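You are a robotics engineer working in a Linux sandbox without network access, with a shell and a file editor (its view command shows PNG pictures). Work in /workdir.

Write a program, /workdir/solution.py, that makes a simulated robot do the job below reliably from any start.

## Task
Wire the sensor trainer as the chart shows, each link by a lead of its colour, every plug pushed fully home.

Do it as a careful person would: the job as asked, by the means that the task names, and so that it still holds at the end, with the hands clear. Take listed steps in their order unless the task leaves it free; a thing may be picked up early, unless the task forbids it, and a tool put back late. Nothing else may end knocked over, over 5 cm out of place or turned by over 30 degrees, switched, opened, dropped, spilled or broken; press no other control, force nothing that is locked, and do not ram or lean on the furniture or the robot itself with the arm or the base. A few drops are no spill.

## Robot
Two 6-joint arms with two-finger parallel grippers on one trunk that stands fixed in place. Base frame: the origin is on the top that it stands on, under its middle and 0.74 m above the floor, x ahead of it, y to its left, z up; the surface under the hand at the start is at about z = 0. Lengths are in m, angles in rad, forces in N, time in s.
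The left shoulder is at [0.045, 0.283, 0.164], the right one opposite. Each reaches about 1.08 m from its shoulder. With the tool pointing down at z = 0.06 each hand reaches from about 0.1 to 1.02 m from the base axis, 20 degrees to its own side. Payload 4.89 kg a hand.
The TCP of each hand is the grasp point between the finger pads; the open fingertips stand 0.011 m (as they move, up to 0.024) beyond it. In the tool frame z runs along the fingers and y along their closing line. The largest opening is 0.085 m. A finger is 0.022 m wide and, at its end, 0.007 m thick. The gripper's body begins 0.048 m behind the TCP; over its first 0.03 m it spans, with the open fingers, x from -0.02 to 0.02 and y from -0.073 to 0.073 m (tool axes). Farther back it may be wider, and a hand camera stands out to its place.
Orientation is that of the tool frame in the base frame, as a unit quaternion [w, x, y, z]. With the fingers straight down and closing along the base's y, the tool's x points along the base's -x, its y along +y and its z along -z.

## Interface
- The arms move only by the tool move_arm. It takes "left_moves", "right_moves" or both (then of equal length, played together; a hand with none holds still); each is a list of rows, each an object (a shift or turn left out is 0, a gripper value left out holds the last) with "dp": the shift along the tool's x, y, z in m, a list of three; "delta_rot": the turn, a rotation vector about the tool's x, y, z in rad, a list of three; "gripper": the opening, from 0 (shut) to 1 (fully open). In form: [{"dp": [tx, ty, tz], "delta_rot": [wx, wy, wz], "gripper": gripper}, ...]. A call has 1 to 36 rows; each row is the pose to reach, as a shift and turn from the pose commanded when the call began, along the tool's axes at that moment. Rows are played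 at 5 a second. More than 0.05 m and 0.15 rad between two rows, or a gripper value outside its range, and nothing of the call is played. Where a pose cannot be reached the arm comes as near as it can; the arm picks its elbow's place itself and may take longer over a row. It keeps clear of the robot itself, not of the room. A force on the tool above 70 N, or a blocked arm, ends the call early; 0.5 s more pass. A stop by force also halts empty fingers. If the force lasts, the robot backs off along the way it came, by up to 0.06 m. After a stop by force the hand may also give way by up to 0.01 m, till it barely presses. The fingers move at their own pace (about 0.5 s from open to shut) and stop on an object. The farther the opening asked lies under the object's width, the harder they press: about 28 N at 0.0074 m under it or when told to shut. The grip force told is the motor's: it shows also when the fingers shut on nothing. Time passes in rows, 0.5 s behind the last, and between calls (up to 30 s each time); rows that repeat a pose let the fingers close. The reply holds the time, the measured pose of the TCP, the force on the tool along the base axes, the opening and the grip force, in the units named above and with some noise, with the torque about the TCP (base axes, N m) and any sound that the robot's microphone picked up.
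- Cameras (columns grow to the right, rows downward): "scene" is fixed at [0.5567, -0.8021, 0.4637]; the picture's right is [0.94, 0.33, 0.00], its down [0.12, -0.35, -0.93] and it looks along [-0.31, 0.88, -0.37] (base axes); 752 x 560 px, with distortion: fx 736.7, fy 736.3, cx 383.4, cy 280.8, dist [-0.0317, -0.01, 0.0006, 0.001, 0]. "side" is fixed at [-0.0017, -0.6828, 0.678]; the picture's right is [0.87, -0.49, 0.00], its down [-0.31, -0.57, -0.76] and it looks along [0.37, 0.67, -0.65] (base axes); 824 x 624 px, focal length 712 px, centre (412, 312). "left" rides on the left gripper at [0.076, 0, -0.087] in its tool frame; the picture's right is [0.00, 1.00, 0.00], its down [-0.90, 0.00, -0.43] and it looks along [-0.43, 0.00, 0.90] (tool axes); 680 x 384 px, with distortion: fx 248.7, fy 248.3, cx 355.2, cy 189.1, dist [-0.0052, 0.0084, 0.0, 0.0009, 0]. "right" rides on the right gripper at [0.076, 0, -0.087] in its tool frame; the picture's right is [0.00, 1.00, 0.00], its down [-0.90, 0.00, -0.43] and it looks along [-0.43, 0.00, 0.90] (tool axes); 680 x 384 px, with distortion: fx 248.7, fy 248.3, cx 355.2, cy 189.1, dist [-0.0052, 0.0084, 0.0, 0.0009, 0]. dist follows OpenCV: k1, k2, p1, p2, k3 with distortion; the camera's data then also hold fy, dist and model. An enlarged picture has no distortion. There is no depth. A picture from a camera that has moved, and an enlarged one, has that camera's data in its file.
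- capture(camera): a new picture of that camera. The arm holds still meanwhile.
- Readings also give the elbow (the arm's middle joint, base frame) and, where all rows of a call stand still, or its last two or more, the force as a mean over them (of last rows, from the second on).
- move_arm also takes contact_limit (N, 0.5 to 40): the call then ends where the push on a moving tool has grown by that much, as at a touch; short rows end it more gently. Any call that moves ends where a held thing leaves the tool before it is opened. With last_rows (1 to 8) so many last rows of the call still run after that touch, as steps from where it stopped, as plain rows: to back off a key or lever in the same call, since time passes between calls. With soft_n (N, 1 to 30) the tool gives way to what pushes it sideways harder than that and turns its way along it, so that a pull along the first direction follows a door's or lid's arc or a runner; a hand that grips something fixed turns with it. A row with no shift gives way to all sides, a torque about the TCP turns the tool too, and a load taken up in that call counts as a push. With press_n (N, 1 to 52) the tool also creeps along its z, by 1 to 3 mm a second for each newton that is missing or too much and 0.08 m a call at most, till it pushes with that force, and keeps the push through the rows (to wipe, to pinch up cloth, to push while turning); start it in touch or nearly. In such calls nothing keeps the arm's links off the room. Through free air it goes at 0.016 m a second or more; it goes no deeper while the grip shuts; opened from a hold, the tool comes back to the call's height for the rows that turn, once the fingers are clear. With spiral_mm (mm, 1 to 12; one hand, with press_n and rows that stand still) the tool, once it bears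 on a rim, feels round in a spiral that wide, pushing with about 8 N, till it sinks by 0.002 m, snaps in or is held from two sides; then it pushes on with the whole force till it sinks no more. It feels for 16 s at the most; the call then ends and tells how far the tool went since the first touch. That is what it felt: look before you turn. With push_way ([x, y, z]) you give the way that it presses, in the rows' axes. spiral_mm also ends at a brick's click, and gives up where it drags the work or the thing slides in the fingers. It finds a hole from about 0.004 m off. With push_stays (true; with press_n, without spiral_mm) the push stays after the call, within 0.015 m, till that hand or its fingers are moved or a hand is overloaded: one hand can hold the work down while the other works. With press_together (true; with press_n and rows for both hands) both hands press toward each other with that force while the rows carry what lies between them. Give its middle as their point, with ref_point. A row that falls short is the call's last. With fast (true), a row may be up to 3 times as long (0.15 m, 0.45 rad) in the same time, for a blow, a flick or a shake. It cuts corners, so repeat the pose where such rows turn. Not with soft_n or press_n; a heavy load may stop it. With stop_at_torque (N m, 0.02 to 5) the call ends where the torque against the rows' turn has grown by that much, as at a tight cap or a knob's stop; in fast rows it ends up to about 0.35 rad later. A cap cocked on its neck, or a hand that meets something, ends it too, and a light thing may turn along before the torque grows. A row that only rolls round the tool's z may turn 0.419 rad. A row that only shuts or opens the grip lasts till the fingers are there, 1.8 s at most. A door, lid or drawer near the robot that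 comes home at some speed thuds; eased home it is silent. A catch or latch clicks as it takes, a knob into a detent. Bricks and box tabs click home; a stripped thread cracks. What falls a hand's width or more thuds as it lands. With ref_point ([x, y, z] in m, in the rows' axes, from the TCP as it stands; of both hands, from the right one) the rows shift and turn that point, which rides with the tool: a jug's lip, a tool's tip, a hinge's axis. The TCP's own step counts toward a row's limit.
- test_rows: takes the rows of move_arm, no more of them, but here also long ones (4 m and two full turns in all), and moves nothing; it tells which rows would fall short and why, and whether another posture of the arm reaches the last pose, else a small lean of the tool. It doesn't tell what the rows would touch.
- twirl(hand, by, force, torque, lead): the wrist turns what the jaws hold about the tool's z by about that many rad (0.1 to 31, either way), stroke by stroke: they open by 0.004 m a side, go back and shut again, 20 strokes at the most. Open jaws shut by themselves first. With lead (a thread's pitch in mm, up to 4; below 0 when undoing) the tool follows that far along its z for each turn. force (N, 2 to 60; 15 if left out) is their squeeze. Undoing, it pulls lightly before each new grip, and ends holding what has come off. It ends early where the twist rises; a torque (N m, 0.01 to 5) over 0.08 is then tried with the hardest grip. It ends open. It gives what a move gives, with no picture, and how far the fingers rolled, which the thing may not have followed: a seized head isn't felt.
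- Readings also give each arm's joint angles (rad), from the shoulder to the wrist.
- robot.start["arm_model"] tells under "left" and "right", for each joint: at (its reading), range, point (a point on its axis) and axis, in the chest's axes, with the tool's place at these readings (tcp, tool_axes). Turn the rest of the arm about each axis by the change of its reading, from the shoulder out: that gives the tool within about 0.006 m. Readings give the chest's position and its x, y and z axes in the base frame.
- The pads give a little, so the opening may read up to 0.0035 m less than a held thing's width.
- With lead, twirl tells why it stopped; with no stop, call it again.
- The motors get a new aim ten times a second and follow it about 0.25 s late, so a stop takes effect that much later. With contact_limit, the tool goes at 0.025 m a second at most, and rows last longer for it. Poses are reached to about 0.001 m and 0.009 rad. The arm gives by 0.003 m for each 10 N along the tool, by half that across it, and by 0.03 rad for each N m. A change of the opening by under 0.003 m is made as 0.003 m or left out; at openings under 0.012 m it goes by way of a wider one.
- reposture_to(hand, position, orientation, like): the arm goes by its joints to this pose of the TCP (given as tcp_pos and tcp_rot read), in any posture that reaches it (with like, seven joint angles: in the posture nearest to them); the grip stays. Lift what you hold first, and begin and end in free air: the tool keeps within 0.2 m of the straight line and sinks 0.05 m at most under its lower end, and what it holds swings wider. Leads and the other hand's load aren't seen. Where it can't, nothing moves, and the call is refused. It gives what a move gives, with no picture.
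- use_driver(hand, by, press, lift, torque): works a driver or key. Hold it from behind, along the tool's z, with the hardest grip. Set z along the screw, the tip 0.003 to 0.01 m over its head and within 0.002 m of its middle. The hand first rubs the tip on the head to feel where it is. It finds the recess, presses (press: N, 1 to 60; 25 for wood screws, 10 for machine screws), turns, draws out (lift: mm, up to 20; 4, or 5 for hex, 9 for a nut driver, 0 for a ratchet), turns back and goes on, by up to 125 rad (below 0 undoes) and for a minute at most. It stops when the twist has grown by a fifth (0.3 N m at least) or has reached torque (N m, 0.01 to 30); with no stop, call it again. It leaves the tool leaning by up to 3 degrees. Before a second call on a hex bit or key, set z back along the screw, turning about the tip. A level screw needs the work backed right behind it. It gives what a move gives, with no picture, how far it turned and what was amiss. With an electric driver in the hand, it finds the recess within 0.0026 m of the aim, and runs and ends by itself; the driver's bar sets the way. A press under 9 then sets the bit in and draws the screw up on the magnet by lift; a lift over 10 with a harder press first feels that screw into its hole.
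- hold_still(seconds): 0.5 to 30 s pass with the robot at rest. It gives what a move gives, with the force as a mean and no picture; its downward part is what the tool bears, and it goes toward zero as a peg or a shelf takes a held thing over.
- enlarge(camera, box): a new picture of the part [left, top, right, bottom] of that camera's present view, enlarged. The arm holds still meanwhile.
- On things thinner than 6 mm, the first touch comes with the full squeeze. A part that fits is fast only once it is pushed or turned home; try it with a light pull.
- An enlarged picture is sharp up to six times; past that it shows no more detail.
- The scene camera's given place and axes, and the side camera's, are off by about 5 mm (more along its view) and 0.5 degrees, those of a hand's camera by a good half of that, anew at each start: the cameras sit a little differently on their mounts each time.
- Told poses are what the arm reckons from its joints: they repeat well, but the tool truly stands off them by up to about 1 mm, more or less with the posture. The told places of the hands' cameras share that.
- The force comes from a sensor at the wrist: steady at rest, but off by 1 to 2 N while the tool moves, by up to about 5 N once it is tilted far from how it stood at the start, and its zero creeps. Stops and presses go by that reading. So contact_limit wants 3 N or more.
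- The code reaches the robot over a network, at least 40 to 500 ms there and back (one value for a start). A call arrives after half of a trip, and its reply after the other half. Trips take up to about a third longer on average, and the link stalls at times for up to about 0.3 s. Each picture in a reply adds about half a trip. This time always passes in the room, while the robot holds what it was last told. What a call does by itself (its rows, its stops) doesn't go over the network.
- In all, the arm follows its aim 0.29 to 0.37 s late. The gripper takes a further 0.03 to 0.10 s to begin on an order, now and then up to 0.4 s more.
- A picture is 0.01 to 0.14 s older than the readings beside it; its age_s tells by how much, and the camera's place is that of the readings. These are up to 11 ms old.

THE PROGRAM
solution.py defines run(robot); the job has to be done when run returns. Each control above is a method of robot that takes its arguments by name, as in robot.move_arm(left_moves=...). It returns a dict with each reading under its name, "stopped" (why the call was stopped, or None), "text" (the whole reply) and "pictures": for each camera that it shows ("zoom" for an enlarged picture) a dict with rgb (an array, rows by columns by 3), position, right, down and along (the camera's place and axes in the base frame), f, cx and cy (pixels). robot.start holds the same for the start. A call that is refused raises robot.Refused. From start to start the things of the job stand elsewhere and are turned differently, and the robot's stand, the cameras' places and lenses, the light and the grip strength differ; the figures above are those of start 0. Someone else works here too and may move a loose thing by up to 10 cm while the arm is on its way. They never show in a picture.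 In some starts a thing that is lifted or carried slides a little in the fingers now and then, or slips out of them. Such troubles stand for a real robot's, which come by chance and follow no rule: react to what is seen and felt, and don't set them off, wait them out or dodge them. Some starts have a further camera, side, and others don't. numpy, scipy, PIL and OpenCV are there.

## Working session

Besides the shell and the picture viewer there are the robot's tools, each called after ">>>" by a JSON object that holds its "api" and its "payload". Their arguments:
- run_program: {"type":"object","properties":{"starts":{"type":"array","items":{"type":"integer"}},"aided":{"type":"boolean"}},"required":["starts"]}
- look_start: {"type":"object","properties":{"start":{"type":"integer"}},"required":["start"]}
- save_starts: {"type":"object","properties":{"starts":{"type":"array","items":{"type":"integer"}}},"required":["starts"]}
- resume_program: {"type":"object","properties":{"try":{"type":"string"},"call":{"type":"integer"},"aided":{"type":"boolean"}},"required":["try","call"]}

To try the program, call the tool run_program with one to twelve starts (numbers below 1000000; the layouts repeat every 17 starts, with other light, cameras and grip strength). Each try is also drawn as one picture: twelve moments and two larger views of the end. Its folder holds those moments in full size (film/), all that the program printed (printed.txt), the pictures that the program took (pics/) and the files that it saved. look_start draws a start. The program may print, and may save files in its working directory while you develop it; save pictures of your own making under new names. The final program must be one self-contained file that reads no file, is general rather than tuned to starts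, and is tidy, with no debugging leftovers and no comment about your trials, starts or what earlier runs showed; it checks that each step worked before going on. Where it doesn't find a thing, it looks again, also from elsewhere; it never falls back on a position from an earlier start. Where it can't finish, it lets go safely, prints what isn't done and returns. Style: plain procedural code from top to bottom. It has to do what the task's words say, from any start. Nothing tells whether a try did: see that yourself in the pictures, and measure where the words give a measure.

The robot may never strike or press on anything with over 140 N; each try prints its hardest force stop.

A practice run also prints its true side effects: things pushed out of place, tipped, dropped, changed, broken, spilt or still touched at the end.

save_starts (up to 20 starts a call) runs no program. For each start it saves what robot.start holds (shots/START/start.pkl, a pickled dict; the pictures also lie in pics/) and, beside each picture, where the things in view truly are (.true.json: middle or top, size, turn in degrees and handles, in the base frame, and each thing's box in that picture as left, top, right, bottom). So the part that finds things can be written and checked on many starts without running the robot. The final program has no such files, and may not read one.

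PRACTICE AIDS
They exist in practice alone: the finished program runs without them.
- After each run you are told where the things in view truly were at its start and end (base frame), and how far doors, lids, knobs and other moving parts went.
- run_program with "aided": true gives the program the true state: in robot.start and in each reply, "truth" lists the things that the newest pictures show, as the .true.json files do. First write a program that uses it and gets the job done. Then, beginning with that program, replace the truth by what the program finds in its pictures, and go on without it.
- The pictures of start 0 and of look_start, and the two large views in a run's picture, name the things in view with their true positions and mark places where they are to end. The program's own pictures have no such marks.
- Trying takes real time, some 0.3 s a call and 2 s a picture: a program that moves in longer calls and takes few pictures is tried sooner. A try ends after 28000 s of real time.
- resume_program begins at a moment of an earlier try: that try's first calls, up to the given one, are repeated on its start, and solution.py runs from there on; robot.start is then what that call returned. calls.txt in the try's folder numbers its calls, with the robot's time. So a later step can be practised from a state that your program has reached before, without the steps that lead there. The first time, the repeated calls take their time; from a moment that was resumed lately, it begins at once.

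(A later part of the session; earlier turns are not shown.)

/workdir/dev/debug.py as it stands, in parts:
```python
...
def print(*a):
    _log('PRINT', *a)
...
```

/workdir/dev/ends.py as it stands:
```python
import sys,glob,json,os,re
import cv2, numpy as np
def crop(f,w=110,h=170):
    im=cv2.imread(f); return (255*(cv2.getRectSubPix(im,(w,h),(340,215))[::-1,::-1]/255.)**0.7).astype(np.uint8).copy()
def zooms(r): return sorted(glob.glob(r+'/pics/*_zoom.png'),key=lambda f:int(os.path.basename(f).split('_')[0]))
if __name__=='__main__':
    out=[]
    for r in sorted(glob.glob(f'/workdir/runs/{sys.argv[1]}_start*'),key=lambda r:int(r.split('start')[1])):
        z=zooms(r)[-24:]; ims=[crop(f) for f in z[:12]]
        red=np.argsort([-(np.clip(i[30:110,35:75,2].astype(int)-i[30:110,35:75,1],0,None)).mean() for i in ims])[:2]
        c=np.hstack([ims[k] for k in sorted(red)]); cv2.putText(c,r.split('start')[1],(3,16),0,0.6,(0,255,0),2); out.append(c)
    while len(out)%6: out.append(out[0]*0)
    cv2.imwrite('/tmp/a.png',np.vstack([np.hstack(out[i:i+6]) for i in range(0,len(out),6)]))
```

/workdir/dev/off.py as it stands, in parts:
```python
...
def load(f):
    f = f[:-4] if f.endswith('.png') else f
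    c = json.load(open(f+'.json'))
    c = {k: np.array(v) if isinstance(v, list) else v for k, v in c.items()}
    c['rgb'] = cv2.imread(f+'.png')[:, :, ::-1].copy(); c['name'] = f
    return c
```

>>> {"api": "run_program", "payload": {"starts": [5001,5002,5003,5006,5008,5009,5010,5011,5012,5013,5014,5016]}}

```text
start 5001: the program ran to its end; ended at 1697 s after 677 calls; force stops 0; side effects: none; picture: runs/034_start5001/film.png
truly, at the start (base frame, m): yellow lead middle [0.38, 0.32, 0.003]; yellow plug middle [0.289, 0.356, 0.008], turned -96.0 degrees; yellow plug middle [0.283, 0.305, 0.008], turned -97.0 degrees; yellow lead middle [0.352, 0.193, 0.021]; yellow plug middle [0.259, 0.176, 0.007], turned -62.0 degrees; yellow plug middle [0.284, 0.13, 0.008], turned -62.0 degrees; yellow lead middle [0.294, 0.08, 0.003]; yellow plug middle [0.202, 0.114, 0.008], turned -95.0 degrees; yellow plug middle [0.198, 0.062, 0.008], turned -95.0 degrees; blue lead middle [0.302, -0.054, 0.003]; blue plug middle [0.208, -0.026, 0.008], turned -91.0 degrees; blue plug middle [0.206, -0.078, 0.008], turned -91.0 degrees; blue lead middle [0.359, -0.171, 0.004]; blue plug middle [0.289, -0.155, 0.008], turned -92.0 degrees; blue plug middle [0.288, -0.207, 0.008], turned -92.0 degrees; red lead middle [0.381, -0.281, 0.003]
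truly, at the end (base frame, m): yellow lead middle [0.449, 0.145, 0.096]; yellow plug middle [0.428, 0.04, 0.054], turned 71.0 degrees; yellow plug middle [0.428, 0.223, 0.054], turned 0.0 degrees; yellow lead middle [0.445, 0.066, 0.074]; yellow plug middle [0.428, -0.005, 0.054], turned 117.0 degrees; yellow plug middle [0.428, 0.107, 0.054], turned -94.0 degrees; yellow lead middle [0.468, 0.066, 0.101]; yellow plug middle [0.428, 0.165, 0.054], turned -90.0 degrees; yellow plug middle [0.428, -0.05, 0.054], turned -72.0 degrees; blue lead middle [0.498, -0.058, 0.116]; blue plug middle [0.484, 0.04, 0.054], turned -109.0 degrees; blue plug middle [0.428, -0.117, 0.054], turned -88.0 degrees; blue lead middle [0.466, -0.074, 0.116]; blue plug middle [0.428, -0.175, 0.054], turned -87.0 degrees; blue plug middle [0.484, -0.005, 0.054], turned 28.0 degrees; red lead middle [0.457, -0.146, 0.067]
METAL to IN 1: the plug has to be gripped anew.
METAL to IN 1: the plug has to be gripped anew.
SUPPLY to 24 V by a red lead: done
BUZZER to OUT 2 by a blue lead: done
LAMP to OUT 1 by a blue lead: done
METAL to IN 1 by a yellow lead: done
LIMIT to IN 2 by a yellow lead: done
LIGHT to IN 3 by a yellow lead: done

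start 5002: the program ran to its end; ended at 1304 s after 548 calls; force stops 0; side effects: none; picture: runs/034_start5002/film.png
truly, at the start (base frame, m): yellow lead middle [0.247, 0.275, 0.003]; yellow plug middle [0.163, 0.324, 0.008], turned -105.0 degrees; yellow plug middle [0.15, 0.275, 0.008], turned -105.0 degrees; yellow lead middle [0.238, 0.15, 0.003]; yellow plug middle [0.14, 0.149, 0.008], turned -74.0 degrees; yellow plug middle [0.155, 0.099, 0.008], turned -74.0 degrees; yellow lead middle [0.368, 0.095, 0.006]; yellow plug middle [0.315, 0.121, 0.008], turned -96.0 degrees; yellow plug middle [0.309, 0.069, 0.008], turned -96.0 degrees; blue lead middle [0.261, -0.041, 0.003]; blue plug middle [0.19, -0.002, 0.008], turned -128.0 degrees; blue plug middle [0.158, -0.043, 0.008], turned -128.0 degrees; blue lead middle [0.362, -0.111, 0.003]; blue plug middle [0.307, -0.074, 0.008], turned -107.0 degrees; blue plug middle [0.292, -0.123, 0.008], turned -107.0 degrees; red lead middle [0.404, -0.277, 0.003]
truly, at the end (base frame, m): yellow lead middle [0.427, 0.109, 0.105]; yellow plug middle [0.428, 0.0, 0.054], turned 180.0 degrees; yellow plug middle [0.428, 0.215, 0.054], turned -75.0 degrees; yellow lead middle [0.44, 0.086, 0.136]; yellow plug middle [0.427, 0.045, 0.054], turned 132.0 degrees; yellow plug middle [0.428, 0.157, 0.054], turned -88.0 degrees; yellow lead middle [0.421, 0.181, 0.124]; yellow plug middle [0.428, 0.273, 0.054], turned -58.0 degrees; yellow plug middle [0.428, 0.09, 0.054], turned -98.0 degrees; blue lead middle [0.461, 0.02, 0.083]; blue plug middle [0.428, -0.067, 0.054], turned -97.0 degrees; blue plug middle [0.484, 0.09, 0.054], turned -41.0 degrees; blue lead middle [0.465, -0.033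, 0.126]; blue plug middle [0.484, 0.045, 0.054], turned -68.0 degrees; blue plug middle [0.428, -0.125, 0.054], turned -92.0 degrees; red lead middle [0.471, -0.082, 0.128]
SUPPLY to 24 V by a red lead: done
BUZZER to OUT 2 by a blue lead: done
LAMP to OUT 1 by a blue lead: done
METAL to IN 1 by a yellow lead: done
LIMIT to IN 2 by a yellow lead: done
LIGHT to IN 3 by a yellow lead: done

start 5003: the program ran to its end; ended at 1212 s after 541 calls; force stops 0; side effects: none; picture: runs/034_start5003/film.png
truly, at the start (base frame, m): yellow lead middle [0.207, 0.105, 0.003]; yellow plug middle [0.131, 0.167, 0.008], turned -114.0 degrees; yellow plug middle [0.11, 0.119, 0.008], turned -114.0 degrees; yellow lead middle [0.236, 0.043, 0.004]; yellow plug middle [0.139, 0.067, 0.008], turned -90.0 degrees; yellow plug middle [0.144, 0.015, 0.008], turned -90.0 degrees; yellow lead middle [0.355, 0.054, 0.004]; yellow plug middle [0.297, 0.086, 0.008], turned -116.0 degrees; yellow plug middle [0.273, 0.042, 0.007], turned -117.0 degrees; blue lead middle [0.364, -0.073, 0.004]; blue plug middle [0.302, -0.035, 0.008], turned -92.0 degrees; blue plug middle [0.3, -0.087, 0.008], turned -92.0 degrees; blue lead middle [0.339, -0.165, 0.004]; blue plug middle [0.246, -0.146, 0.008], turned -75.0 degrees; blue plug middle [0.26, -0.195, 0.008], turned -75.0 degrees; red lead middle [0.273, -0.191, 0.003]
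truly, at the end (base frame, m): yellow lead middle [0.463, 0.06, 0.121]; yellow plug middle [0.428, 0.165, 0.054], turned -90.0 degrees; yellow plug middle [0.428, -0.05, 0.054], turned -49.0 degrees; yellow lead middle [0.475, 0.053, 0.126]; yellow plug middle [0.428, 0.107, 0.054], turned -79.0 degrees; yellow plug middle [0.428, -0.005, 0.054], turned -62.0 degrees; yellow lead middle [0.462, 0.144, 0.117]; yellow plug middle [0.428, 0.223, 0.054], turned -84.0 degrees; yellow plug middle [0.428, 0.04, 0.054], turned -71.0 degrees; blue lead middle [0.485, -0.051, 0.11]; blue plug middle [0.484, 0.04, 0.054], turned -136.0 degrees; blue plug middle [0.428, -0.117, 0.054], turned -85.0 degrees; blue lead middle [0.493, -0.113, 0.114]; blue plug middle [0.484, -0.005, 0.054], turned -153.0 degrees; blue plug middle [0.428, -0.175, 0.054], turned -82.0 degrees; red lead middle [0.503, -0.157, 0.104]
SUPPLY to 24 V by a red lead: done
BUZZER to OUT 2 by a blue lead: done
LAMP to OUT 1 by a blue lead: done
METAL to IN 1 by a yellow lead: done
LIMIT to IN 2 by a yellow lead: done
LIGHT to IN 3 by a yellow lead: done

start 5006: the program ran to its end; ended at 3452 s after 1400 calls; force stops 0; side effects: none; picture: runs/034_start5006/film.png
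truly, at the start (base frame, m): yellow lead middle [0.306, 0.467, 0.003]; yellow plug middle [0.217, 0.427, 0.008], turned -50.0 degrees; yellow plug middle [0.25, 0.387, 0.008], turned -51.0 degrees; yellow lead middle [0.25, 0.161, 0.003]; yellow plug middle [0.167, 0.214, 0.008], turned -107.0 degrees; yellow plug middle [0.152, 0.165, 0.008], turned -107.0 degrees; yellow lead middle [0.34, 0.188, 0.008]; yellow plug middle [0.241, 0.189, 0.008], turned -69.0 degrees; yellow plug middle [0.261, 0.142, 0.008], turned -68.0 degrees; blue lead middle [0.354, 0.042, 0.003]; blue plug middle [0.277, 0.066, 0.008], turned -89.0 degrees; blue plug middle [0.278, 0.014, 0.008], turned -89.0 degrees; blue lead middle [0.279, -0.047, 0.003]; blue plug middle [0.181, -0.042, 0.008], turned -77.0 degrees; blue plug middle [0.193, -0.093, 0.008], turned -77.0 degrees; red lead middle [0.391, -0.167, 0.003]
truly, at the end (base frame, m): yellow lead middle [0.435, 0.253, 0.073]; yellow plug middle [0.427, 0.14, 0.054], turned -136.0 degrees; yellow plug middle [0.428, 0.323, 0.054], turned -54.0 degrees; yellow lead middle [0.464, 0.163, 0.104]; yellow plug middle [0.428, 0.265, 0.054], turned -65.0 degrees; yellow plug middle [0.427, 0.05, 0.054], turned -82.0 degrees; yellow lead middle [0.445, 0.159, 0.079]; yellow plug middle [0.427, 0.095, 0.054], turned 165.0 degrees; yellow plug middle [0.427, 0.207, 0.054], turned -78.0 degrees; blue lead middle [0.435, -0.075, 0.043]; blue plug middle [0.459, -0.114, 0.051], turned -144.0 degrees; blue plug middle [0.374, -0.131, 0.008], turned 161.0 degrees; blue lead middle [0.494, 0.002, 0.123]; blue plug middle [0.483, 0.094, 0.054], turned -133.0 degrees; blue plug middle [0.425, -0.075, 0.054], turned -69.0 degrees; red lead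 middle [0.472, -0.047, 0.073]
s do not get down beside the plug.
LAMP to OUT 1: no loose blue lead is found.
LAMP to OUT 1: there is no room for the fingers at the blue plug.
LAMP to OUT 1: there is no room for the fingers at the blue plug.
LAMP to OUT 1: there is no room for the fingers at the blue plug.
LAMP to OUT 1: there is no room for the fingers at the blue plug.
LAMP to OUT 1: there is no room for the fingers at the blue plug.
LAMP to OUT 1: there is no room for the fingers at the blue plug.
LAMP to OUT 1: there is no room for the fingers at the blue plug.
LAMP to OUT 1: there is no room for the fingers at the blue plug.
METAL to IN 1: the plug has to be gripped anew.
LAMP to OUT 1: no loose blue lead is found.
LAMP to OUT 1: there is no room for the fingers at the blue plug.
LAMP to OUT 1: there is no room for the fingers at the blue plug.
LAMP to OUT 1: there is no room for the fingers at the blue plug.
LAMP to OUT 1: there is no room for the fingers at the blue plug.
LAMP to OUT 1: there is no room for the fingers at the blue plug.
LAMP to OUT 1: there is no room for the fingers at the blue plug.
LAMP to OUT 1: there is no room for the fingers at the blue plug.
LAMP to OUT 1: there is no room for the fingers at the blue plug.
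LAMP to OUT 1: there is no room for the fingers at the blue plug.
LAMP to OUT 1: there is no room for the fingers at the blue plug.
LAMP to OUT 1: there is no room for the fingers at the blue plug.
LAMP to OUT 1: there is no room for the fingers at the blue plug.
LAMP to OUT 1: there is no room for the fingers at the blue plug.
LAMP to OUT 1: there is no room for the fingers at the blue plug.
LAMP to OUT 1: there is no room for the fingers at the blue plug.
LAMP to OUT 1: there is no room for the fingers at the blue plug.
LAMP to OUT 1: there is no room for the fingers at the blue plug.
LAMP to OUT 1: there is no room for the fingers at the blue plug.
LAMP to OUT 1: there is no room for the fingers at the blue plug.
LAMP to OUT 1: the blue plug is no longer where it was seen.
LAMP to OUT 1: there is no room for the fingers at the blue plug.
LAMP to OUT 1: there is no room for the fingers at the blue plug.
LAMP to OUT 1: there is no room for the fingers at the blue plug.
LAMP to OUT 1: there is no room for the fingers at the blue plug.
SUPPLY to 24 V by a red lead: done
BUZZER to OUT 2 by a blue lead: done
LAMP to OUT 1 by a blue lead: NOT DONE
METAL to IN 1 by a yellow lead: done
LIMIT to IN 2 by a yellow lead: done
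LIGHT to IN 3 by a yellow lead: done

start 5008: the program ran to its end; ended at 1412 s after 632 calls; force stops 0; side effects: none; picture: runs/034_start5008/film.png
truly, at the start (base frame, m): yellow lead middle [0.251, 0.254, 0.003]; yellow plug middle [0.154, 0.268, 0.008], turned -83.0 degrees; yellow plug middle [0.16, 0.217, 0.008], turned -83.0 degrees; yellow lead middle [0.337, 0.173, 0.018]; yellow plug middle [0.254, 0.19, 0.007], turned -85.0 degrees; yellow plug middle [0.258, 0.141, 0.007], turned -85.0 degrees; yellow lead middle [0.306, 0.069, 0.003]; yellow plug middle [0.209, 0.059, 0.008], turned -68.0 degrees; yellow plug middle [0.228, 0.011, 0.008], turned -68.0 degrees; blue lead middle [0.279, -0.041, 0.003]; blue plug middle [0.181, -0.038, 0.008], turned -76.0 degrees; blue plug middle [0.193, -0.088, 0.008], turned -76.0 degrees; blue lead middle [0.321, -0.228, 0.003]; blue plug middle [0.253, -0.157, 0.008], turned -121.0 degrees; blue plug middle [0.226, -0.202, 0.008], turned -121.0 degrees; red lead middle [0.241, -0.225, 0.01]
truly, at the end (base frame, m): yellow lead middle [0.452, 0.052, 0.121]; yellow plug middle [0.428, -0.05, 0.054], turned 104.0 degrees; yellow plug middle [0.428, 0.165, 0.054], turned -93.0 degrees; yellow lead middle [0.44, 0.155, 0.086]; yellow plug middle [0.428, 0.04, 0.054], turned -9.0 degrees; yellow plug middle [0.428, 0.223, 0.054], turned -88.0 degrees; yellow lead middle [0.462, 0.04, 0.098]; yellow plug middle [0.428, -0.005, 0.054], turned 82.0 degrees; yellow plug middle [0.428, 0.107, 0.054], turned -92.0 degrees; blue lead middle [0.482, -0.024, 0.088]; blue plug middle [0.484, 0.04, 0.054], turned -86.0 degrees; blue plug middle [0.428, -0.117, 0.054], turned -88.0 degrees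; blue lead middle [0.451, -0.077, 0.132]; blue plug middle [0.428, -0.175, 0.054], turned -92.0 degrees; blue plug middle [0.484, -0.005, 0.054], turned 83.0 degrees; red lead middle [0.479, -0.149, 0.071]
SUPPLY to 24 V by a red lead: done
BUZZER to OUT 2 by a blue lead: done
LAMP to OUT 1 by a blue lead: done
METAL to IN 1 by a yellow lead: done
LIMIT to IN 2 by a yellow lead: done
LIGHT to IN 3 by a yellow lead: done

start 5009: the program ran to its end; ended at 1432 s after 544 calls; force stops 0; side effects: none; picture: runs/034_start5009/film.png
truly, at the start (base frame, m): yellow lead middle [0.413, 0.304, 0.003]; yellow plug middle [0.32, 0.335, 0.008], turned -92.0 degrees; yellow plug middle [0.318, 0.283, 0.008], turned -93.0 degrees; yellow lead middle [0.313, 0.129, 0.004]; yellow plug middle [0.215, 0.158, 0.008], turned -95.0 degrees; yellow plug middle [0.222, 0.108, 0.008], turned -91.0 degrees; yellow lead middle [0.287, 0.058, 0.003]; yellow plug middle [0.19, 0.051, 0.008], turned -69.0 degrees; yellow plug middle [0.206, 0.001, 0.008], turned -72.0 degrees; blue lead middle [0.343, -0.111, 0.004]; blue plug middle [0.255, -0.089, 0.008], turned -88.0 degrees; blue plug middle [0.257, -0.14, 0.008], turned -88.0 degrees; blue lead middle [0.259, -0.083, 0.003]; blue plug middle [0.161, -0.091, 0.008], turned -70.0 degrees; blue plug middle [0.179, -0.139, 0.008], turned -70.0 degrees; red lead middle [0.439, -0.395, 0.003]
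truly, at the end (base frame, m): yellow lead middle [0.421, 0.071, 0.13]; yellow plug middle [0.428, -0.01, 0.054], turned 94.0 degrees; yellow plug middle [0.428, 0.173, 0.054], turned -88.0 degrees; yellow lead middle [0.443, -0.006, 0.076]; yellow plug middle [0.428, 0.057, 0.054], turned -87.0 degrees; yellow plug middle [0.428, -0.055, 0.054], turned -88.0 degrees; yellow lead middle [0.43, 0.02, 0.077]; yellow plug middle [0.428, 0.115, 0.054], turned -86.0 degrees; yellow plug middle [0.428, -0.1, 0.054], turned -51.0 degrees; blue lead middle [0.461, -0.123, 0.128]; blue plug middle [0.428, -0.225, 0.054], turned -100.0 degrees; blue plug middle [0.484, -0.055, 0.054], turned 43.0 degrees; blue lead middle [0.481, -0.079, 0.088]; blue plug middle [0.484, -0.01, 0.054], turned -107.0 degrees; blue plug middle [0.428, -0.167, 0.054], turned -93.0 degrees; red lead middle [0.481, -0.193, 0.075]
SUPPLY to 24 V by a red lead: done
BUZZER to OUT 2 by a blue lead: done
LAMP to OUT 1 by a blue lead: done
METAL to IN 1 by a yellow lead: done
LIMIT to IN 2 by a yellow lead: done
LIGHT to IN 3 by a yellow lead: done

start 5010: the program ran to its end; ended at 1429 s after 566 calls; force stops 0; side effects: none; picture: runs/034_start5010/film.png
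truly, at the start (base frame, m): yellow lead middle [0.405, 0.235, 0.019]; yellow plug middle [0.327, 0.288, 0.008], turned -94.0 degrees; yellow plug middle [0.323, 0.236, 0.008], turned -94.0 degrees; yellow lead middle [0.299, 0.145, 0.003]; yellow plug middle [0.208, 0.179, 0.008], turned -95.0 degrees; yellow plug middle [0.203, 0.128, 0.008], turned -95.0 degrees; yellow lead middle [0.371, -0.001, 0.003]; yellow plug middle [0.318, 0.021, 0.008], turned -81.0 degrees; yellow plug middle [0.326, -0.03, 0.008], turned -81.0 degrees; blue lead middle [0.297, -0.138, 0.003]; blue plug middle [0.206, -0.101, 0.008], turned -97.0 degrees; blue plug middle [0.199, -0.152, 0.008], turned -97.0 degrees; blue lead middle [0.362, -0.237, 0.01]; blue plug middle [0.285, -0.211, 0.008], turned -91.0 degrees; blue plug middle [0.284, -0.263, 0.008], turned -91.0 degrees; red lead middle [0.312, -0.344, 0.003]
truly, at the end (base frame, m): yellow lead middle [0.456, 0.077, 0.08]; yellow plug middle [0.428, -0.01, 0.054], turned 137.0 degrees; yellow plug middle [0.428, 0.173, 0.054], turned -99.0 degrees; yellow lead middle [0.439, 0.019, 0.099]; yellow plug middle [0.428, 0.115, 0.054], turned -93.0 degrees; yellow plug middle [0.428, -0.1, 0.054], turned -76.0 degrees; yellow lead middle [0.441, -0.017, 0.112]; yellow plug middle [0.428, 0.057, 0.054], turned -87.0 degrees; yellow plug middle [0.428, -0.055, 0.054], turned -120.0 degrees; blue lead middle [0.481, -0.075, 0.085]; blue plug middle [0.484, -0.01, 0.054], turned -106.0 degrees; blue plug middle [0.428, -0.167, 0.054], turned -96.0 degrees; blue lead middle [0.469, -0.124, 0.07]; blue plug middle [0.428, -0.225, 0.054], turned -100.0 degrees; blue plug middle [0.484, -0.055, 0.054], turned -79.0 degrees; red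 lead middle [0.474, -0.191, 0.071]
SUPPLY to 24 V by a red lead: done
BUZZER to OUT 2 by a blue lead: done
LAMP to OUT 1 by a blue lead: done
METAL to IN 1 by a yellow lead: done
LIMIT to IN 2 by a yellow lead: done
LIGHT to IN 3 by a yellow lead: done

start 5011: the program ran to its end; ended at 1860 s after 717 calls; force stops 0; side effects: none; picture: runs/034_start5011/film.png
truly, at the start (base frame, m): yellow lead middle [0.314, 0.272, 0.003]; yellow plug middle [0.221, 0.3, 0.008], turned -91.0 degrees; yellow plug middle [0.219, 0.248, 0.008], turned -91.0 degrees; yellow lead middle [0.309, 0.136, 0.003]; yellow plug middle [0.239, 0.197, 0.008], turned -125.0 degrees; yellow plug middle [0.209, 0.155, 0.008], turned -125.0 degrees; yellow lead middle [0.345, 0.083, 0.005]; yellow plug middle [0.272, 0.151, 0.008], turned -94.0 degrees; yellow plug middle [0.269, 0.1, 0.008], turned -94.0 degrees; blue lead middle [0.353, -0.083, 0.003]; blue plug middle [0.287, -0.108, 0.008], turned -87.0 degrees; blue plug middle [0.291, -0.16, 0.008], turned -86.0 degrees; blue lead middle [0.211, -0.113, 0.003]; blue plug middle [0.147, -0.038, 0.008], turned -124.0 degrees; blue plug middle [0.118, -0.081, 0.008], turned -124.0 degrees; red lead middle [0.203, -0.222, 0.003]
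truly, at the end (base frame, m): yellow lead middle [0.417, 0.06, 0.077]; yellow plug middle [0.429, -0.05, 0.054], turned -119.0 degrees; yellow plug middle [0.428, 0.165, 0.054], turned -94.0 degrees; yellow lead middle [0.471, 0.14, 0.116]; yellow plug middle [0.428, 0.223, 0.054], turned -82.0 degrees; yellow plug middle [0.428, 0.04, 0.054], turned -74.0 degrees; yellow lead middle [0.416, 0.048, 0.059]; yellow plug middle [0.428, -0.005, 0.054], turned -104.0 degrees; yellow plug middle [0.428, 0.107, 0.054], turned -75.0 degrees; blue lead middle [0.478, -0.08, 0.077]; blue plug middle [0.484, -0.005, 0.054], turned -98.0 degrees; blue plug middle [0.428, -0.175, 0.054], turned -88.0 degrees; blue lead middle [0.477, -0.034, 0.083]; blue plug middle [0.428, -0.117, 0.054], turned -87.0 degrees; blue plug middle [0.484, 0.04, 0.054], turned 112.0 degrees; red lead middle [0.492, -0.142, 0.116]
BUZZER to OUT 2: the plug has to be gripped anew.
BUZZER to OUT 2: the plug has to be gripped anew.
LIMIT to IN 2: there is no room for the fingers at the yellow plug.
LIMIT to IN 2: there is no room for the fingers at the yellow plug.
SUPPLY to 24 V by a red lead: done
BUZZER to OUT 2 by a blue lead: done
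LAMP to OUT 1 by a blue lead: done
METAL to IN 1 by a yellow lead: done
LIMIT to IN 2 by a yellow lead: done
LIGHT to IN 3 by a yellow lead: done

start 5012: the program ran to its end; ended at 1572 s after 609 calls; force stops 0; side effects: none; picture: runs/034_start5012/film.png
truly, at the start (base frame, m): yellow lead middle [0.343, 0.256, 0.003]; yellow plug middle [0.252, 0.27, 0.008], turned -80.0 degrees; yellow plug middle [0.261, 0.219, 0.008], turned -80.0 degrees; yellow lead middle [0.318, 0.126, 0.003]; yellow plug middle [0.232, 0.174, 0.008], turned -104.0 degrees; yellow plug middle [0.22, 0.123, 0.008], turned -104.0 degrees; yellow lead middle [0.29, 0.041, 0.004]; yellow plug middle [0.199, 0.075, 0.008], turned -98.0 degrees; yellow plug middle [0.192, 0.024, 0.008], turned -98.0 degrees; blue lead middle [0.362, -0.047, 0.003]; blue plug middle [0.296, -0.012, 0.008], turned -85.0 degrees; blue plug middle [0.3, -0.063, 0.008], turned -85.0 degrees; blue lead middle [0.258, -0.111, 0.003]; blue plug middle [0.157, -0.125, 0.008], turned -57.0 degrees; blue plug middle [0.185, -0.168, 0.008], turned -57.0 degrees; red lead middle [0.344, -0.313, 0.003]
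truly, at the end (base frame, m): yellow lead middle [0.441, 0.118, 0.129]; yellow plug middle [0.428, 0.04, 0.054], turned 86.0 degrees; yellow plug middle [0.428, 0.223, 0.054], turned -86.0 degrees; yellow lead middle [0.451, 0.066, 0.071]; yellow plug middle [0.428, 0.107, 0.054], turned -83.0 degrees; yellow plug middle [0.428, -0.005, 0.054], turned -18.0 degrees; yellow lead middle [0.436, 0.07, 0.1]; yellow plug middle [0.428, 0.165, 0.054], turned -94.0 degrees; yellow plug middle [0.428, -0.05, 0.054], turned -67.0 degrees; blue lead middle [0.484, -0.075, 0.11]; blue plug middle [0.428, -0.175, 0.054], turned -148.0 degrees; blue plug middle [0.484, -0.005, 0.054], turned 87.0 degrees; blue lead middle [0.485, -0.07, 0.099]; blue plug middle [0.484, 0.04, 0.054], turned -110.0 degrees; blue plug middle [0.428, -0.117, 0.054], turned -93.0 degrees; red lead middle [0.482, -0.149, 0.101]
BUZZER to OUT 2: the plug has to be gripped anew.
BUZZER to OUT 2: the plug has to be gripped anew.
SUPPLY to 24 V by a red lead: done
BUZZER to OUT 2 by a blue lead: done
LAMP to OUT 1 by a blue lead: done
METAL to IN 1 by a yellow lead: done
LIMIT to IN 2 by a yellow lead: done
LIGHT to IN 3 by a yellow lead: done

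start 5013: the program ran to its end; ended at 1474 s after 587 calls; force stops 0; side effects: none; picture: runs/034_start5013/film.png
truly, at the start (base frame, m): yellow lead middle [0.323, 0.315, 0.003]; yellow plug middle [0.266, 0.364, 0.008], turned -109.0 degrees; yellow plug middle [0.249, 0.315, 0.008], turned -109.0 degrees; yellow lead middle [0.18, 0.146, 0.003]; yellow plug middle [0.088, 0.147, 0.008], turned -87.0 degrees; yellow plug middle [0.091, 0.096, 0.008], turned -87.0 degrees; yellow lead middle [0.327, 0.107, 0.032]; yellow plug middle [0.244, 0.129, 0.008], turned -81.0 degrees; yellow plug middle [0.248, 0.092, 0.007], turned -88.0 degrees; blue lead middle [0.339, 0.003, 0.04]; blue plug middle [0.258, 0.019, 0.008], turned -69.0 degrees; blue plug middle [0.277, -0.029, 0.008], turned -69.0 degrees; blue lead middle [0.228, 0.024, 0.003]; blue plug middle [0.13, 0.017, 0.008], turned -71.0 degrees; blue plug middle [0.148, -0.032, 0.008], turned -70.0 degrees; red lead middle [0.35, -0.304, 0.003]
truly, at the end (base frame, m): yellow lead middle [0.39, 0.162, 0.116]; yellow plug middle [0.378, 0.09, 0.054], turned 98.0 degrees; yellow plug middle [0.378, 0.273, 0.054], turned -59.0 degrees; yellow lead middle [0.383, 0.122, 0.093]; yellow plug middle [0.379, 0.215, 0.054], turned -65.0 degrees; yellow plug middle [0.378, 0.0, 0.054], turned -71.0 degrees; yellow lead middle [0.389, 0.082, 0.14]; yellow plug middle [0.378, 0.157, 0.054], turned -79.0 degrees; yellow plug middle [0.378, 0.045, 0.054], turned -97.0 degrees; blue lead middle [0.433, -0.046, 0.119]; blue plug middle [0.378, -0.125, 0.054], turned -71.0 degrees; blue plug middle [0.434, 0.045, 0.054], turned 99.0 degrees; blue lead middle [0.432, 0.013, 0.104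]; blue plug middle [0.434, 0.09, 0.054], turned -108.0 degrees; blue plug middle [0.378, -0.067, 0.054], turned -82.0 degrees; red lead middle [0.432, -0.087, 0.125]
BUZZER to OUT 2: the plug is not between the fingers.
SUPPLY to 24 V by a red lead: done
BUZZER to OUT 2 by a blue lead: done
LAMP to OUT 1 by a blue lead: done
METAL to IN 1 by a yellow lead: done
LIMIT to IN 2 by a yellow lead: done
LIGHT to IN 3 by a yellow lead: done

start 5014: the program ran to its end; ended at 1585 s after 610 calls; force stops 0; side effects: none; picture: runs/034_start5014/film.png
truly, at the start (base frame, m): yellow lead middle [0.439, 0.302, 0.003]; yellow plug middle [0.341, 0.309, 0.008], turned -79.0 degrees; yellow plug middle [0.351, 0.259, 0.008], turned -79.0 degrees; yellow lead middle [0.243, 0.134, 0.003]; yellow plug middle [0.147, 0.115, 0.008], turned -64.0 degrees; yellow plug middle [0.169, 0.069, 0.008], turned -64.0 degrees; yellow lead middle [0.368, -0.001, 0.004]; yellow plug middle [0.317, 0.026, 0.008], turned -91.0 degrees; yellow plug middle [0.317, -0.025, 0.008], turned -91.0 degrees; blue lead middle [0.313, -0.087, 0.003]; blue plug middle [0.211, -0.093, 0.008], turned -60.0 degrees; blue plug middle [0.237, -0.137, 0.008], turned -61.0 degrees; blue lead middle [0.247, -0.228, 0.003]; blue plug middle [0.165, -0.173, 0.008], turned -109.0 degrees; blue plug middle [0.149, -0.222, 0.008], turned -109.0 degrees; red lead middle [0.441, -0.399, 0.003]
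truly, at the end (base frame, m): yellow lead middle [0.461, 0.086, 0.079]; yellow plug middle [0.425, -0.009, 0.054], turned 116.0 degrees; yellow plug middle [0.424, 0.174, 0.054], turned -5.0 degrees; yellow lead middle [0.437, 0.009, 0.093]; yellow plug middle [0.426, -0.099, 0.054], turned 147.0 degrees; yellow plug middle [0.424, 0.116, 0.054], turned -84.0 degrees; yellow lead middle [0.446, -0.007, 0.111]; yellow plug middle [0.424, 0.058, 0.054], turned -92.0 degrees; yellow plug middle [0.425, -0.054, 0.054], turned -111.0 degrees; blue lead middle [0.489, -0.159, 0.122]; blue plug middle [0.481, -0.054, 0.054], turned -104.0 degrees; blue plug middle [0.426, -0.224, 0.054], turned -90.0 degrees; blue lead middle [0.476, -0.103, 0.092]; blue plug middle [0.426, -0.166, 0.054], turned -86.0 degrees; blue plug middle [0.48, -0.008, 0.054], turned 99.0 degrees; red lead middle [0.48, -0.191, 0.129]
METAL to IN 1: there is no room for the fingers at the yellow plug.
METAL to IN 1: there is no room for the fingers at the yellow plug.
SUPPLY to 24 V by a red lead: done
BUZZER to OUT 2 by a blue lead: done
LAMP to OUT 1 by a blue lead: done
METAL to IN 1 by a yellow lead: done
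LIMIT to IN 2 by a yellow lead: done
LIGHT to IN 3 by a yellow lead: done

start 5016: the program ran to its end; ended at 1409 s after 559 calls; force stops 0; side effects: none; picture: runs/034_start5016/film.png
truly, at the start (base frame, m): yellow lead middle [0.307, 0.356, 0.003]; yellow plug middle [0.209, 0.353, 0.008], turned -73.0 degrees; yellow plug middle [0.224, 0.304, 0.008], turned -73.0 degrees; yellow lead middle [0.167, 0.052, 0.003]; yellow plug middle [0.084, 0.105, 0.008], turned -107.0 degrees; yellow plug middle [0.069, 0.055, 0.008], turned -107.0 degrees; yellow lead middle [0.244, 0.071, 0.004]; yellow plug middle [0.155, 0.114, 0.008], turned -100.0 degrees; yellow plug middle [0.146, 0.063, 0.007], turned -100.0 degrees; blue lead middle [0.341, -0.048, 0.032]; blue plug middle [0.279, 0.009, 0.008], turned -115.0 degrees; blue plug middle [0.257, -0.038, 0.008], turned -115.0 degrees; blue lead middle [0.255, -0.089, 0.003]; blue plug middle [0.159, -0.057, 0.008], turned -87.0 degrees; blue plug middle [0.162, -0.109, 0.008], turned -87.0 degrees; red lead middle [0.328, -0.216, 0.003]
truly, at the end (base frame, m): yellow lead middle [0.398, 0.195, 0.108]; yellow plug middle [0.378, 0.09, 0.054], turned -125.0 degrees; yellow plug middle [0.378, 0.273, 0.054], turned -69.0 degrees; yellow lead middle [0.381, 0.103, 0.088]; yellow plug middle [0.378, 0.215, 0.054], turned -77.0 degrees; yellow plug middle [0.378, 0.0, 0.054], turned -28.0 degrees; yellow lead middle [0.391, 0.084, 0.138]; yellow plug middle [0.378, 0.045, 0.054], turned 126.0 degrees; yellow plug middle [0.378, 0.157, 0.054], turned -101.0 degrees; blue lead middle [0.438, -0.057, 0.115]; blue plug middle [0.378, -0.125, 0.054], turned -82.0 degrees; blue plug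 middle [0.434, 0.045, 0.054], turned 13.0 degrees; blue lead middle [0.436, 0.013, 0.129]; blue plug middle [0.378, -0.067, 0.054], turned -88.0 degrees; blue plug middle [0.434, 0.09, 0.054], turned 22.0 degrees; red lead middle [0.422, -0.08, 0.111]
SUPPLY to 24 V by a red lead: done
BUZZER to OUT 2 by a blue lead: done
LAMP to OUT 1 by a blue lead: done
METAL to IN 1 by a yellow lead: done
LIMIT to IN 2 by a yellow lead: done
LIGHT to IN 3 by a yellow lead: done
```

```bash
cd /workdir; uniq -c runs/034_start5006/printed.txt | head -12; python3 - <<'E'
import sys; sys.path.insert(0,'dev')
from ends import *
z=zooms('runs/034_start5006'); F=[json.load(open(f[:-3]+'json'))['f'] for f in z]
sv=[f for f,x in zip(z,F) if x<400]; print(len(z),len(sv),[os.path.basename(f)[:3] for f in sv[::6]][:14])
ims=[]
for k in range(9):
    im=cv2.imread(sv[6*k+4])[::-1,::-1]; im=(255*(im/255.)**0.7).astype(np.uint8)[:,90:600].copy(); cv2.putText(im,str(k+1),(5,25),0,0.9,(0,255,0),2); ims.append(im)
cv2.imwrite('/tmp/a.png',np.vstack([np.hstack(ims[i:i+3]) for i in (0,3,6)]))
E
```

```text
      2 BUZZER to OUT 2: the right hand cannot get at the blue plug.
      2 BUZZER to OUT 2: the two plugs do not seem to be on one lead.
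      2 BUZZER to OUT 2: there is no room for the fingers at the blue plug.
      1 BUZZER to OUT 2: the plug is not between the fingers.
      1 BUZZER to OUT 2: the fingers do not get down beside the plug.
      1 LAMP to OUT 1: no loose blue lead is found.
      8 LAMP to OUT 1: there is no room for the fingers at the blue plug.
      1 METAL to IN 1: the plug has to be gripped anew.
      1 LAMP to OUT 1: no loose blue lead is found.
     19 LAMP to OUT 1: there is no room for the fingers at the blue plug.
      1 LAMP to OUT 1: the blue plug is no longer where it was seen.
      4 LAMP to OUT 1: there is no room for the fingers at the blue plug.
497 360 ['048', '097', '137', '183', '218', '258', '307', '349', '385', '422', '434', '447', '472', '489']
```

View /tmp/a.png

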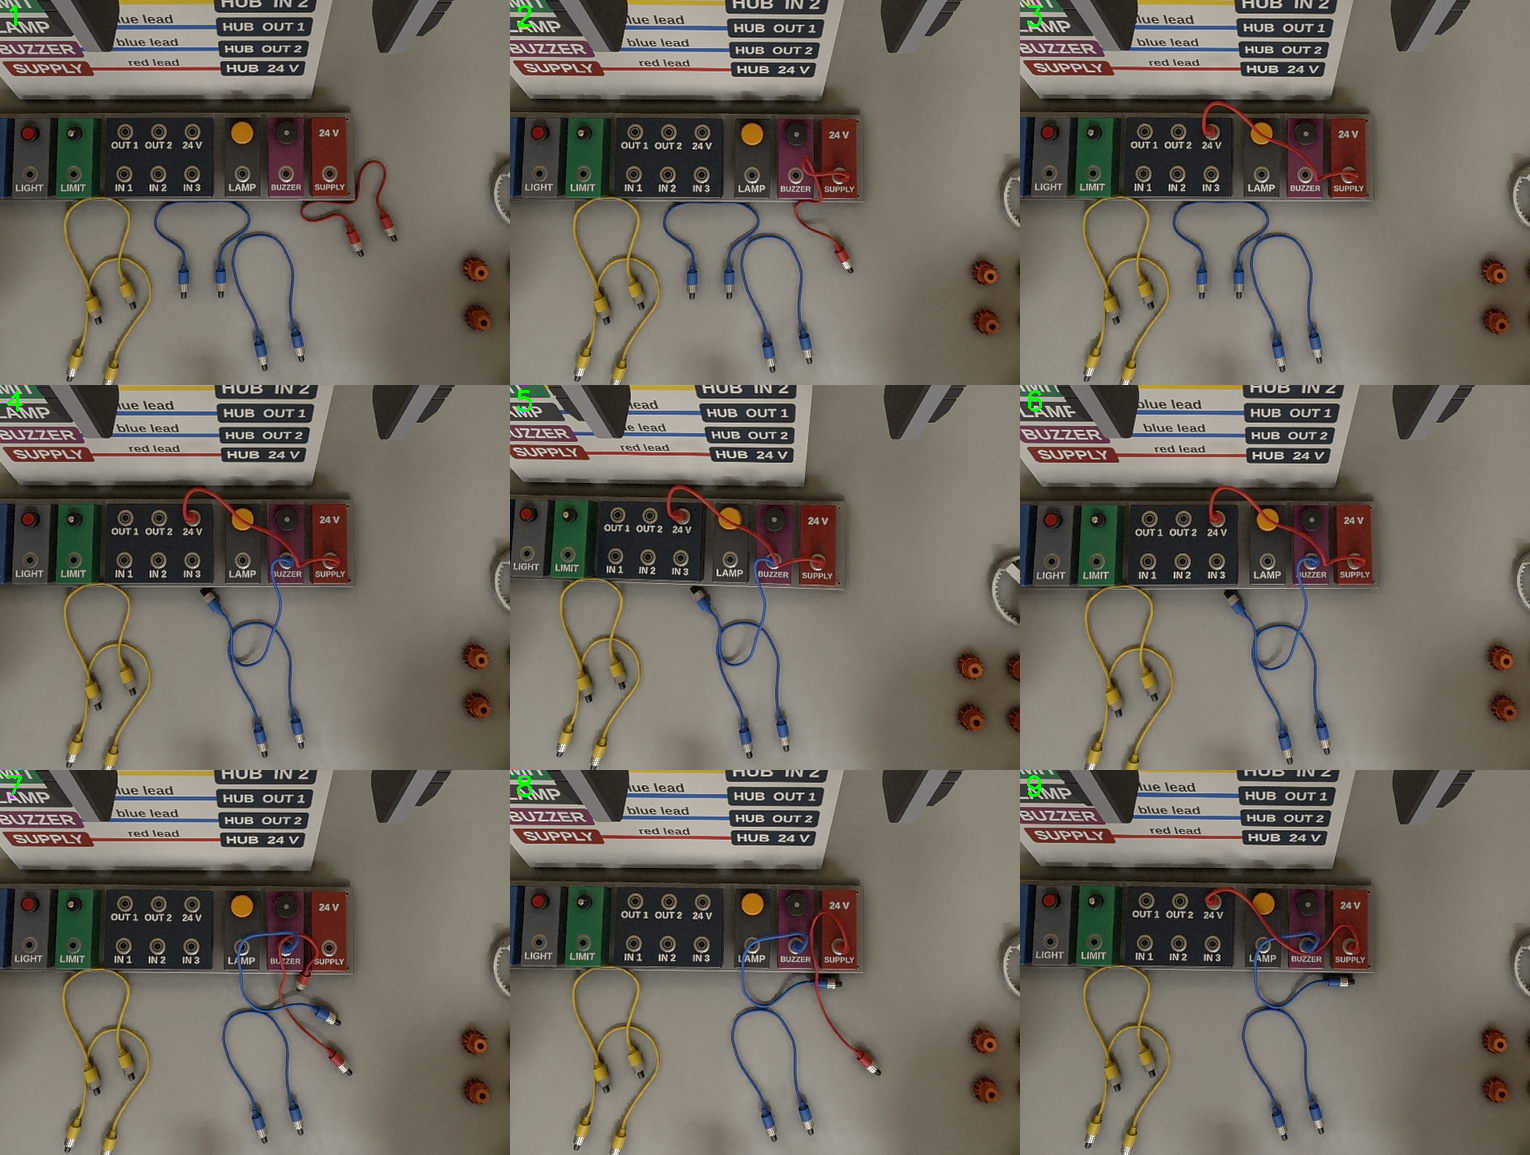

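```bash
cd /workdir && python3 - <<'E'
import sys; sys.path.insert(0,'dev')
from ends import *
z=zooms('runs/034_start5006'); F=[json.load(open(f[:-3]+'json'))['f'] for f in z]
sv=[f for f,x in zip(z,F) if x<400]
ims=[]
for k in (9,12,14,15,16,17,18,19,20,21,22,59):
    im=cv2.imread(sv[6*k+4])[::-1,::-1]; im=(255*(im/255.)**0.7).astype(np.uint8)[60:,170:540].copy(); cv2.putText(im,str(k+1),(5,25),0,0.9,(0,255,0),2); ims.append(im)
cv2.imwrite('/tmp/a.png',np.vstack([np.hstack(ims[i:i+4]) for i in (0,4,8)]))
E
cat exp.sh; cat dev/x_press.py; sed -n 1,40p dev/xm.py | cut -c1-200
```

```text
#!/bin/bash
# exp.sh script.py  : script defines go(job); job is chosen among runs/$RUNS by joint-free match on start pictures
cd /workdir; cat $(ls src/p*.py | LC_ALL=C sort) > solution.py
python3 - "$@" >> solution.py <<'P'
import sys,pickle,base64
jobs={}
for a in sys.argv[2:]:
    r,n,call=a.split(':'); d=pickle.load(open(f'runs/{r}/sv{int(n):02d}.pkl','rb')); j=d['job']
    for h in j['lens']: j['lens'][h]['rgb']=None
    t=[float(l.split()[1]) for l in open(f'runs/{r}/calls.txt') if l.split()[0]==call][0]
    j['name']=a; j['scene']={'plugs':d['plugs'],'leads':d['leads']}
    try: j['held']=dict(pickle.load(open(f'runs/{r}/held{int(call):04d}.pkl','rb'))['held'],socket=None,likeness=[0,0,0])
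    except OSError: pass
    jobs[t]=j
print("import pickle as _p, base64 as _b\n_JOBS=_p.loads(_b.b64decode(%r))"%base64.b64encode(pickle.dumps(jobs)))
print(open(sys.argv[1]).read())
print('''
def run(robot):
    job=_JOBS[min(_JOBS,key=lambda t:abs(t-robot.start['time_s']))]
    for h in job['lens']: job['lens'][h]['rgb']=np.zeros((384,680,3),np.uint8)
    job.update(robot=robot,reading=robot.start); go(job)
''')
P
cat dev/debug.py >> solution.py; python3 -m py_compile solution.py; rm -rf __pycache__
def go(job):
    hand = 'right'
    job['seated']['OUT 1'] = 'blue'; job['streak'] = 0
    withdraw(job, hand)
    globals()['MAX_STEPS'] = 6
    wire(job)
import glob,cv2,sys,numpy as np; sys.path.insert(0,'.'); from mont import montage
fs=sorted(glob.glob(sys.argv[1])); n=int(sys.argv[2]); w=1440//n
ims=[]
for f in fs:
    im=cv2.imread(f); im=cv2.resize((255*(im/255.)**.65).astype(np.uint8),(w,w*im.shape[0]//im.shape[1]),interpolation=cv2.INTER_AREA) if 'hand' not in f else cv2.resize((255*(im/255.)**.65).astype(np
montage(ims,'tmp/d.png',n,1)
```

View /tmp/a.png

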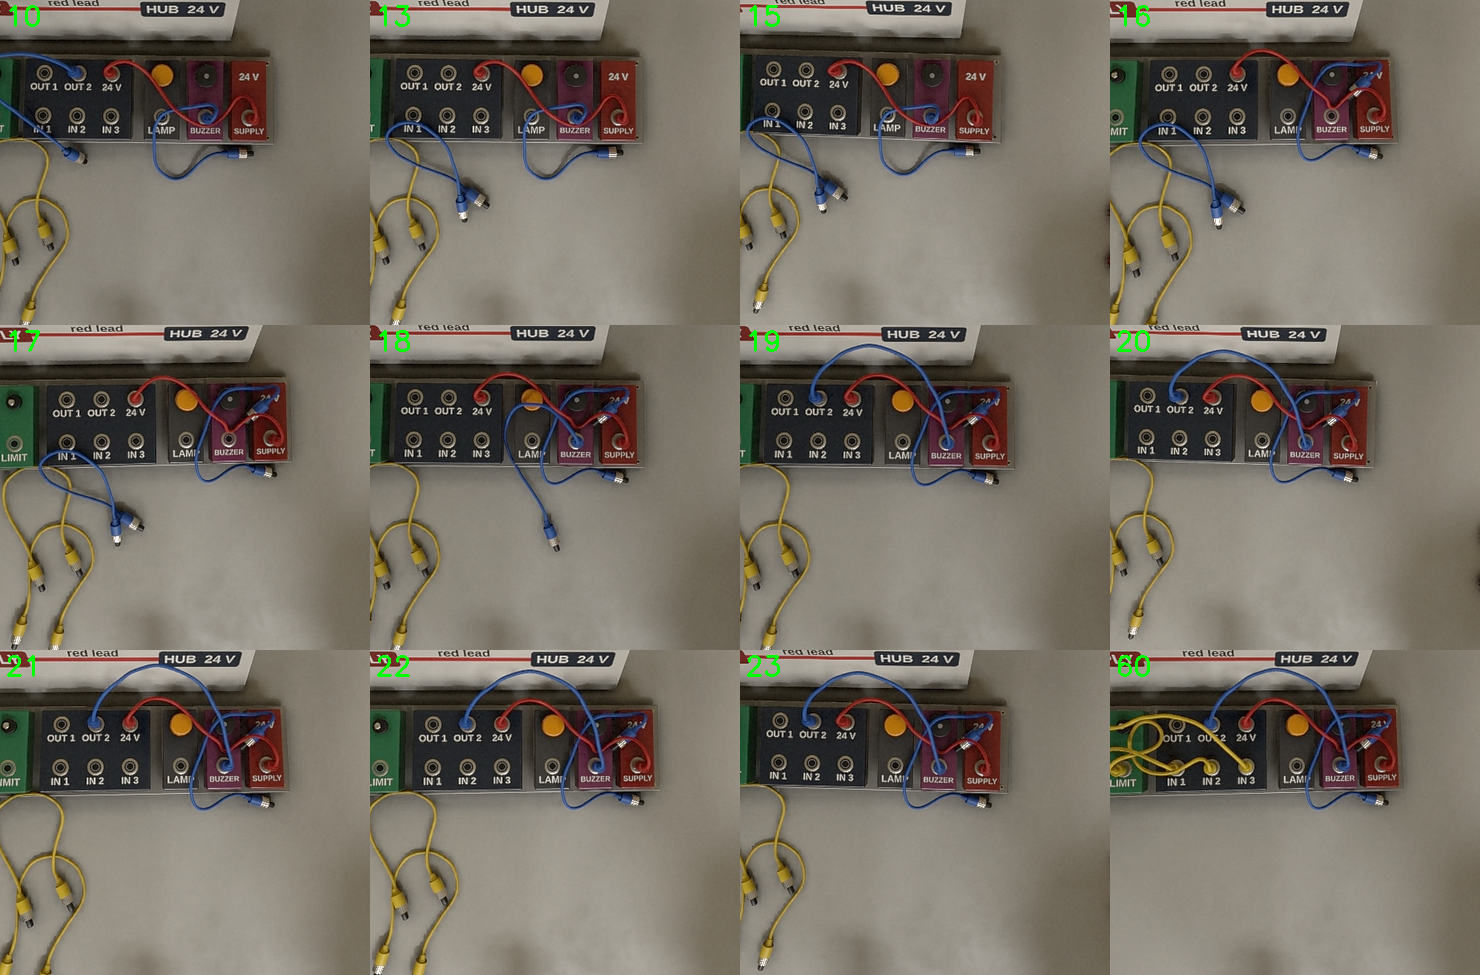

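```bash
cd /workdir && cmp solution.py final_a.py && echo same && wc -l solution.py && ls && cat dev/ends.py && python3 dev/ends.py 034
```

```text
same
1491 solution.py
build.sh
dev
exp.sh
final_a.py
lg.sh
mont.py
pics
runs
shots
solution.py
src
src_012
src_016
src_021
src_026
src_027
src_028
src_pre_edit1
start0
tmp
import sys,glob,json,os,re
import cv2, numpy as np
def crop(f,w=110,h=170):
    im=cv2.imread(f); return (255*(cv2.getRectSubPix(im,(w,h),(340,215))[::-1,::-1]/255.)**0.7).astype(np.uint8).copy()
def zooms(r): return sorted(glob.glob(r+'/pics/*_zoom.png'),key=lambda f:int(os.path.basename(f).split('_')[0]))
if __name__=='__main__':
    out=[]
    for r in sorted(glob.glob(f'/workdir/runs/{sys.argv[1]}_start*'),key=lambda r:int(r.split('start')[1])):
        z=zooms(r)[-24:]; ims=[crop(f) for f in z[:12]]
        red=np.argsort([-(np.clip(i[30:110,35:75,2].astype(int)-i[30:110,35:75,1],0,None)).mean() for i in ims])[:2]
        c=np.hstack([ims[k] for k in sorted(red)]); cv2.putText(c,r.split('start')[1],(3,16),0,0.6,(0,255,0),2); out.append(c)
    while len(out)%6: out.append(out[0]*0)
    cv2.imwrite('/tmp/a.png',np.vstack([np.hstack(out[i:i+6]) for i in range(0,len(out),6)]))
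```

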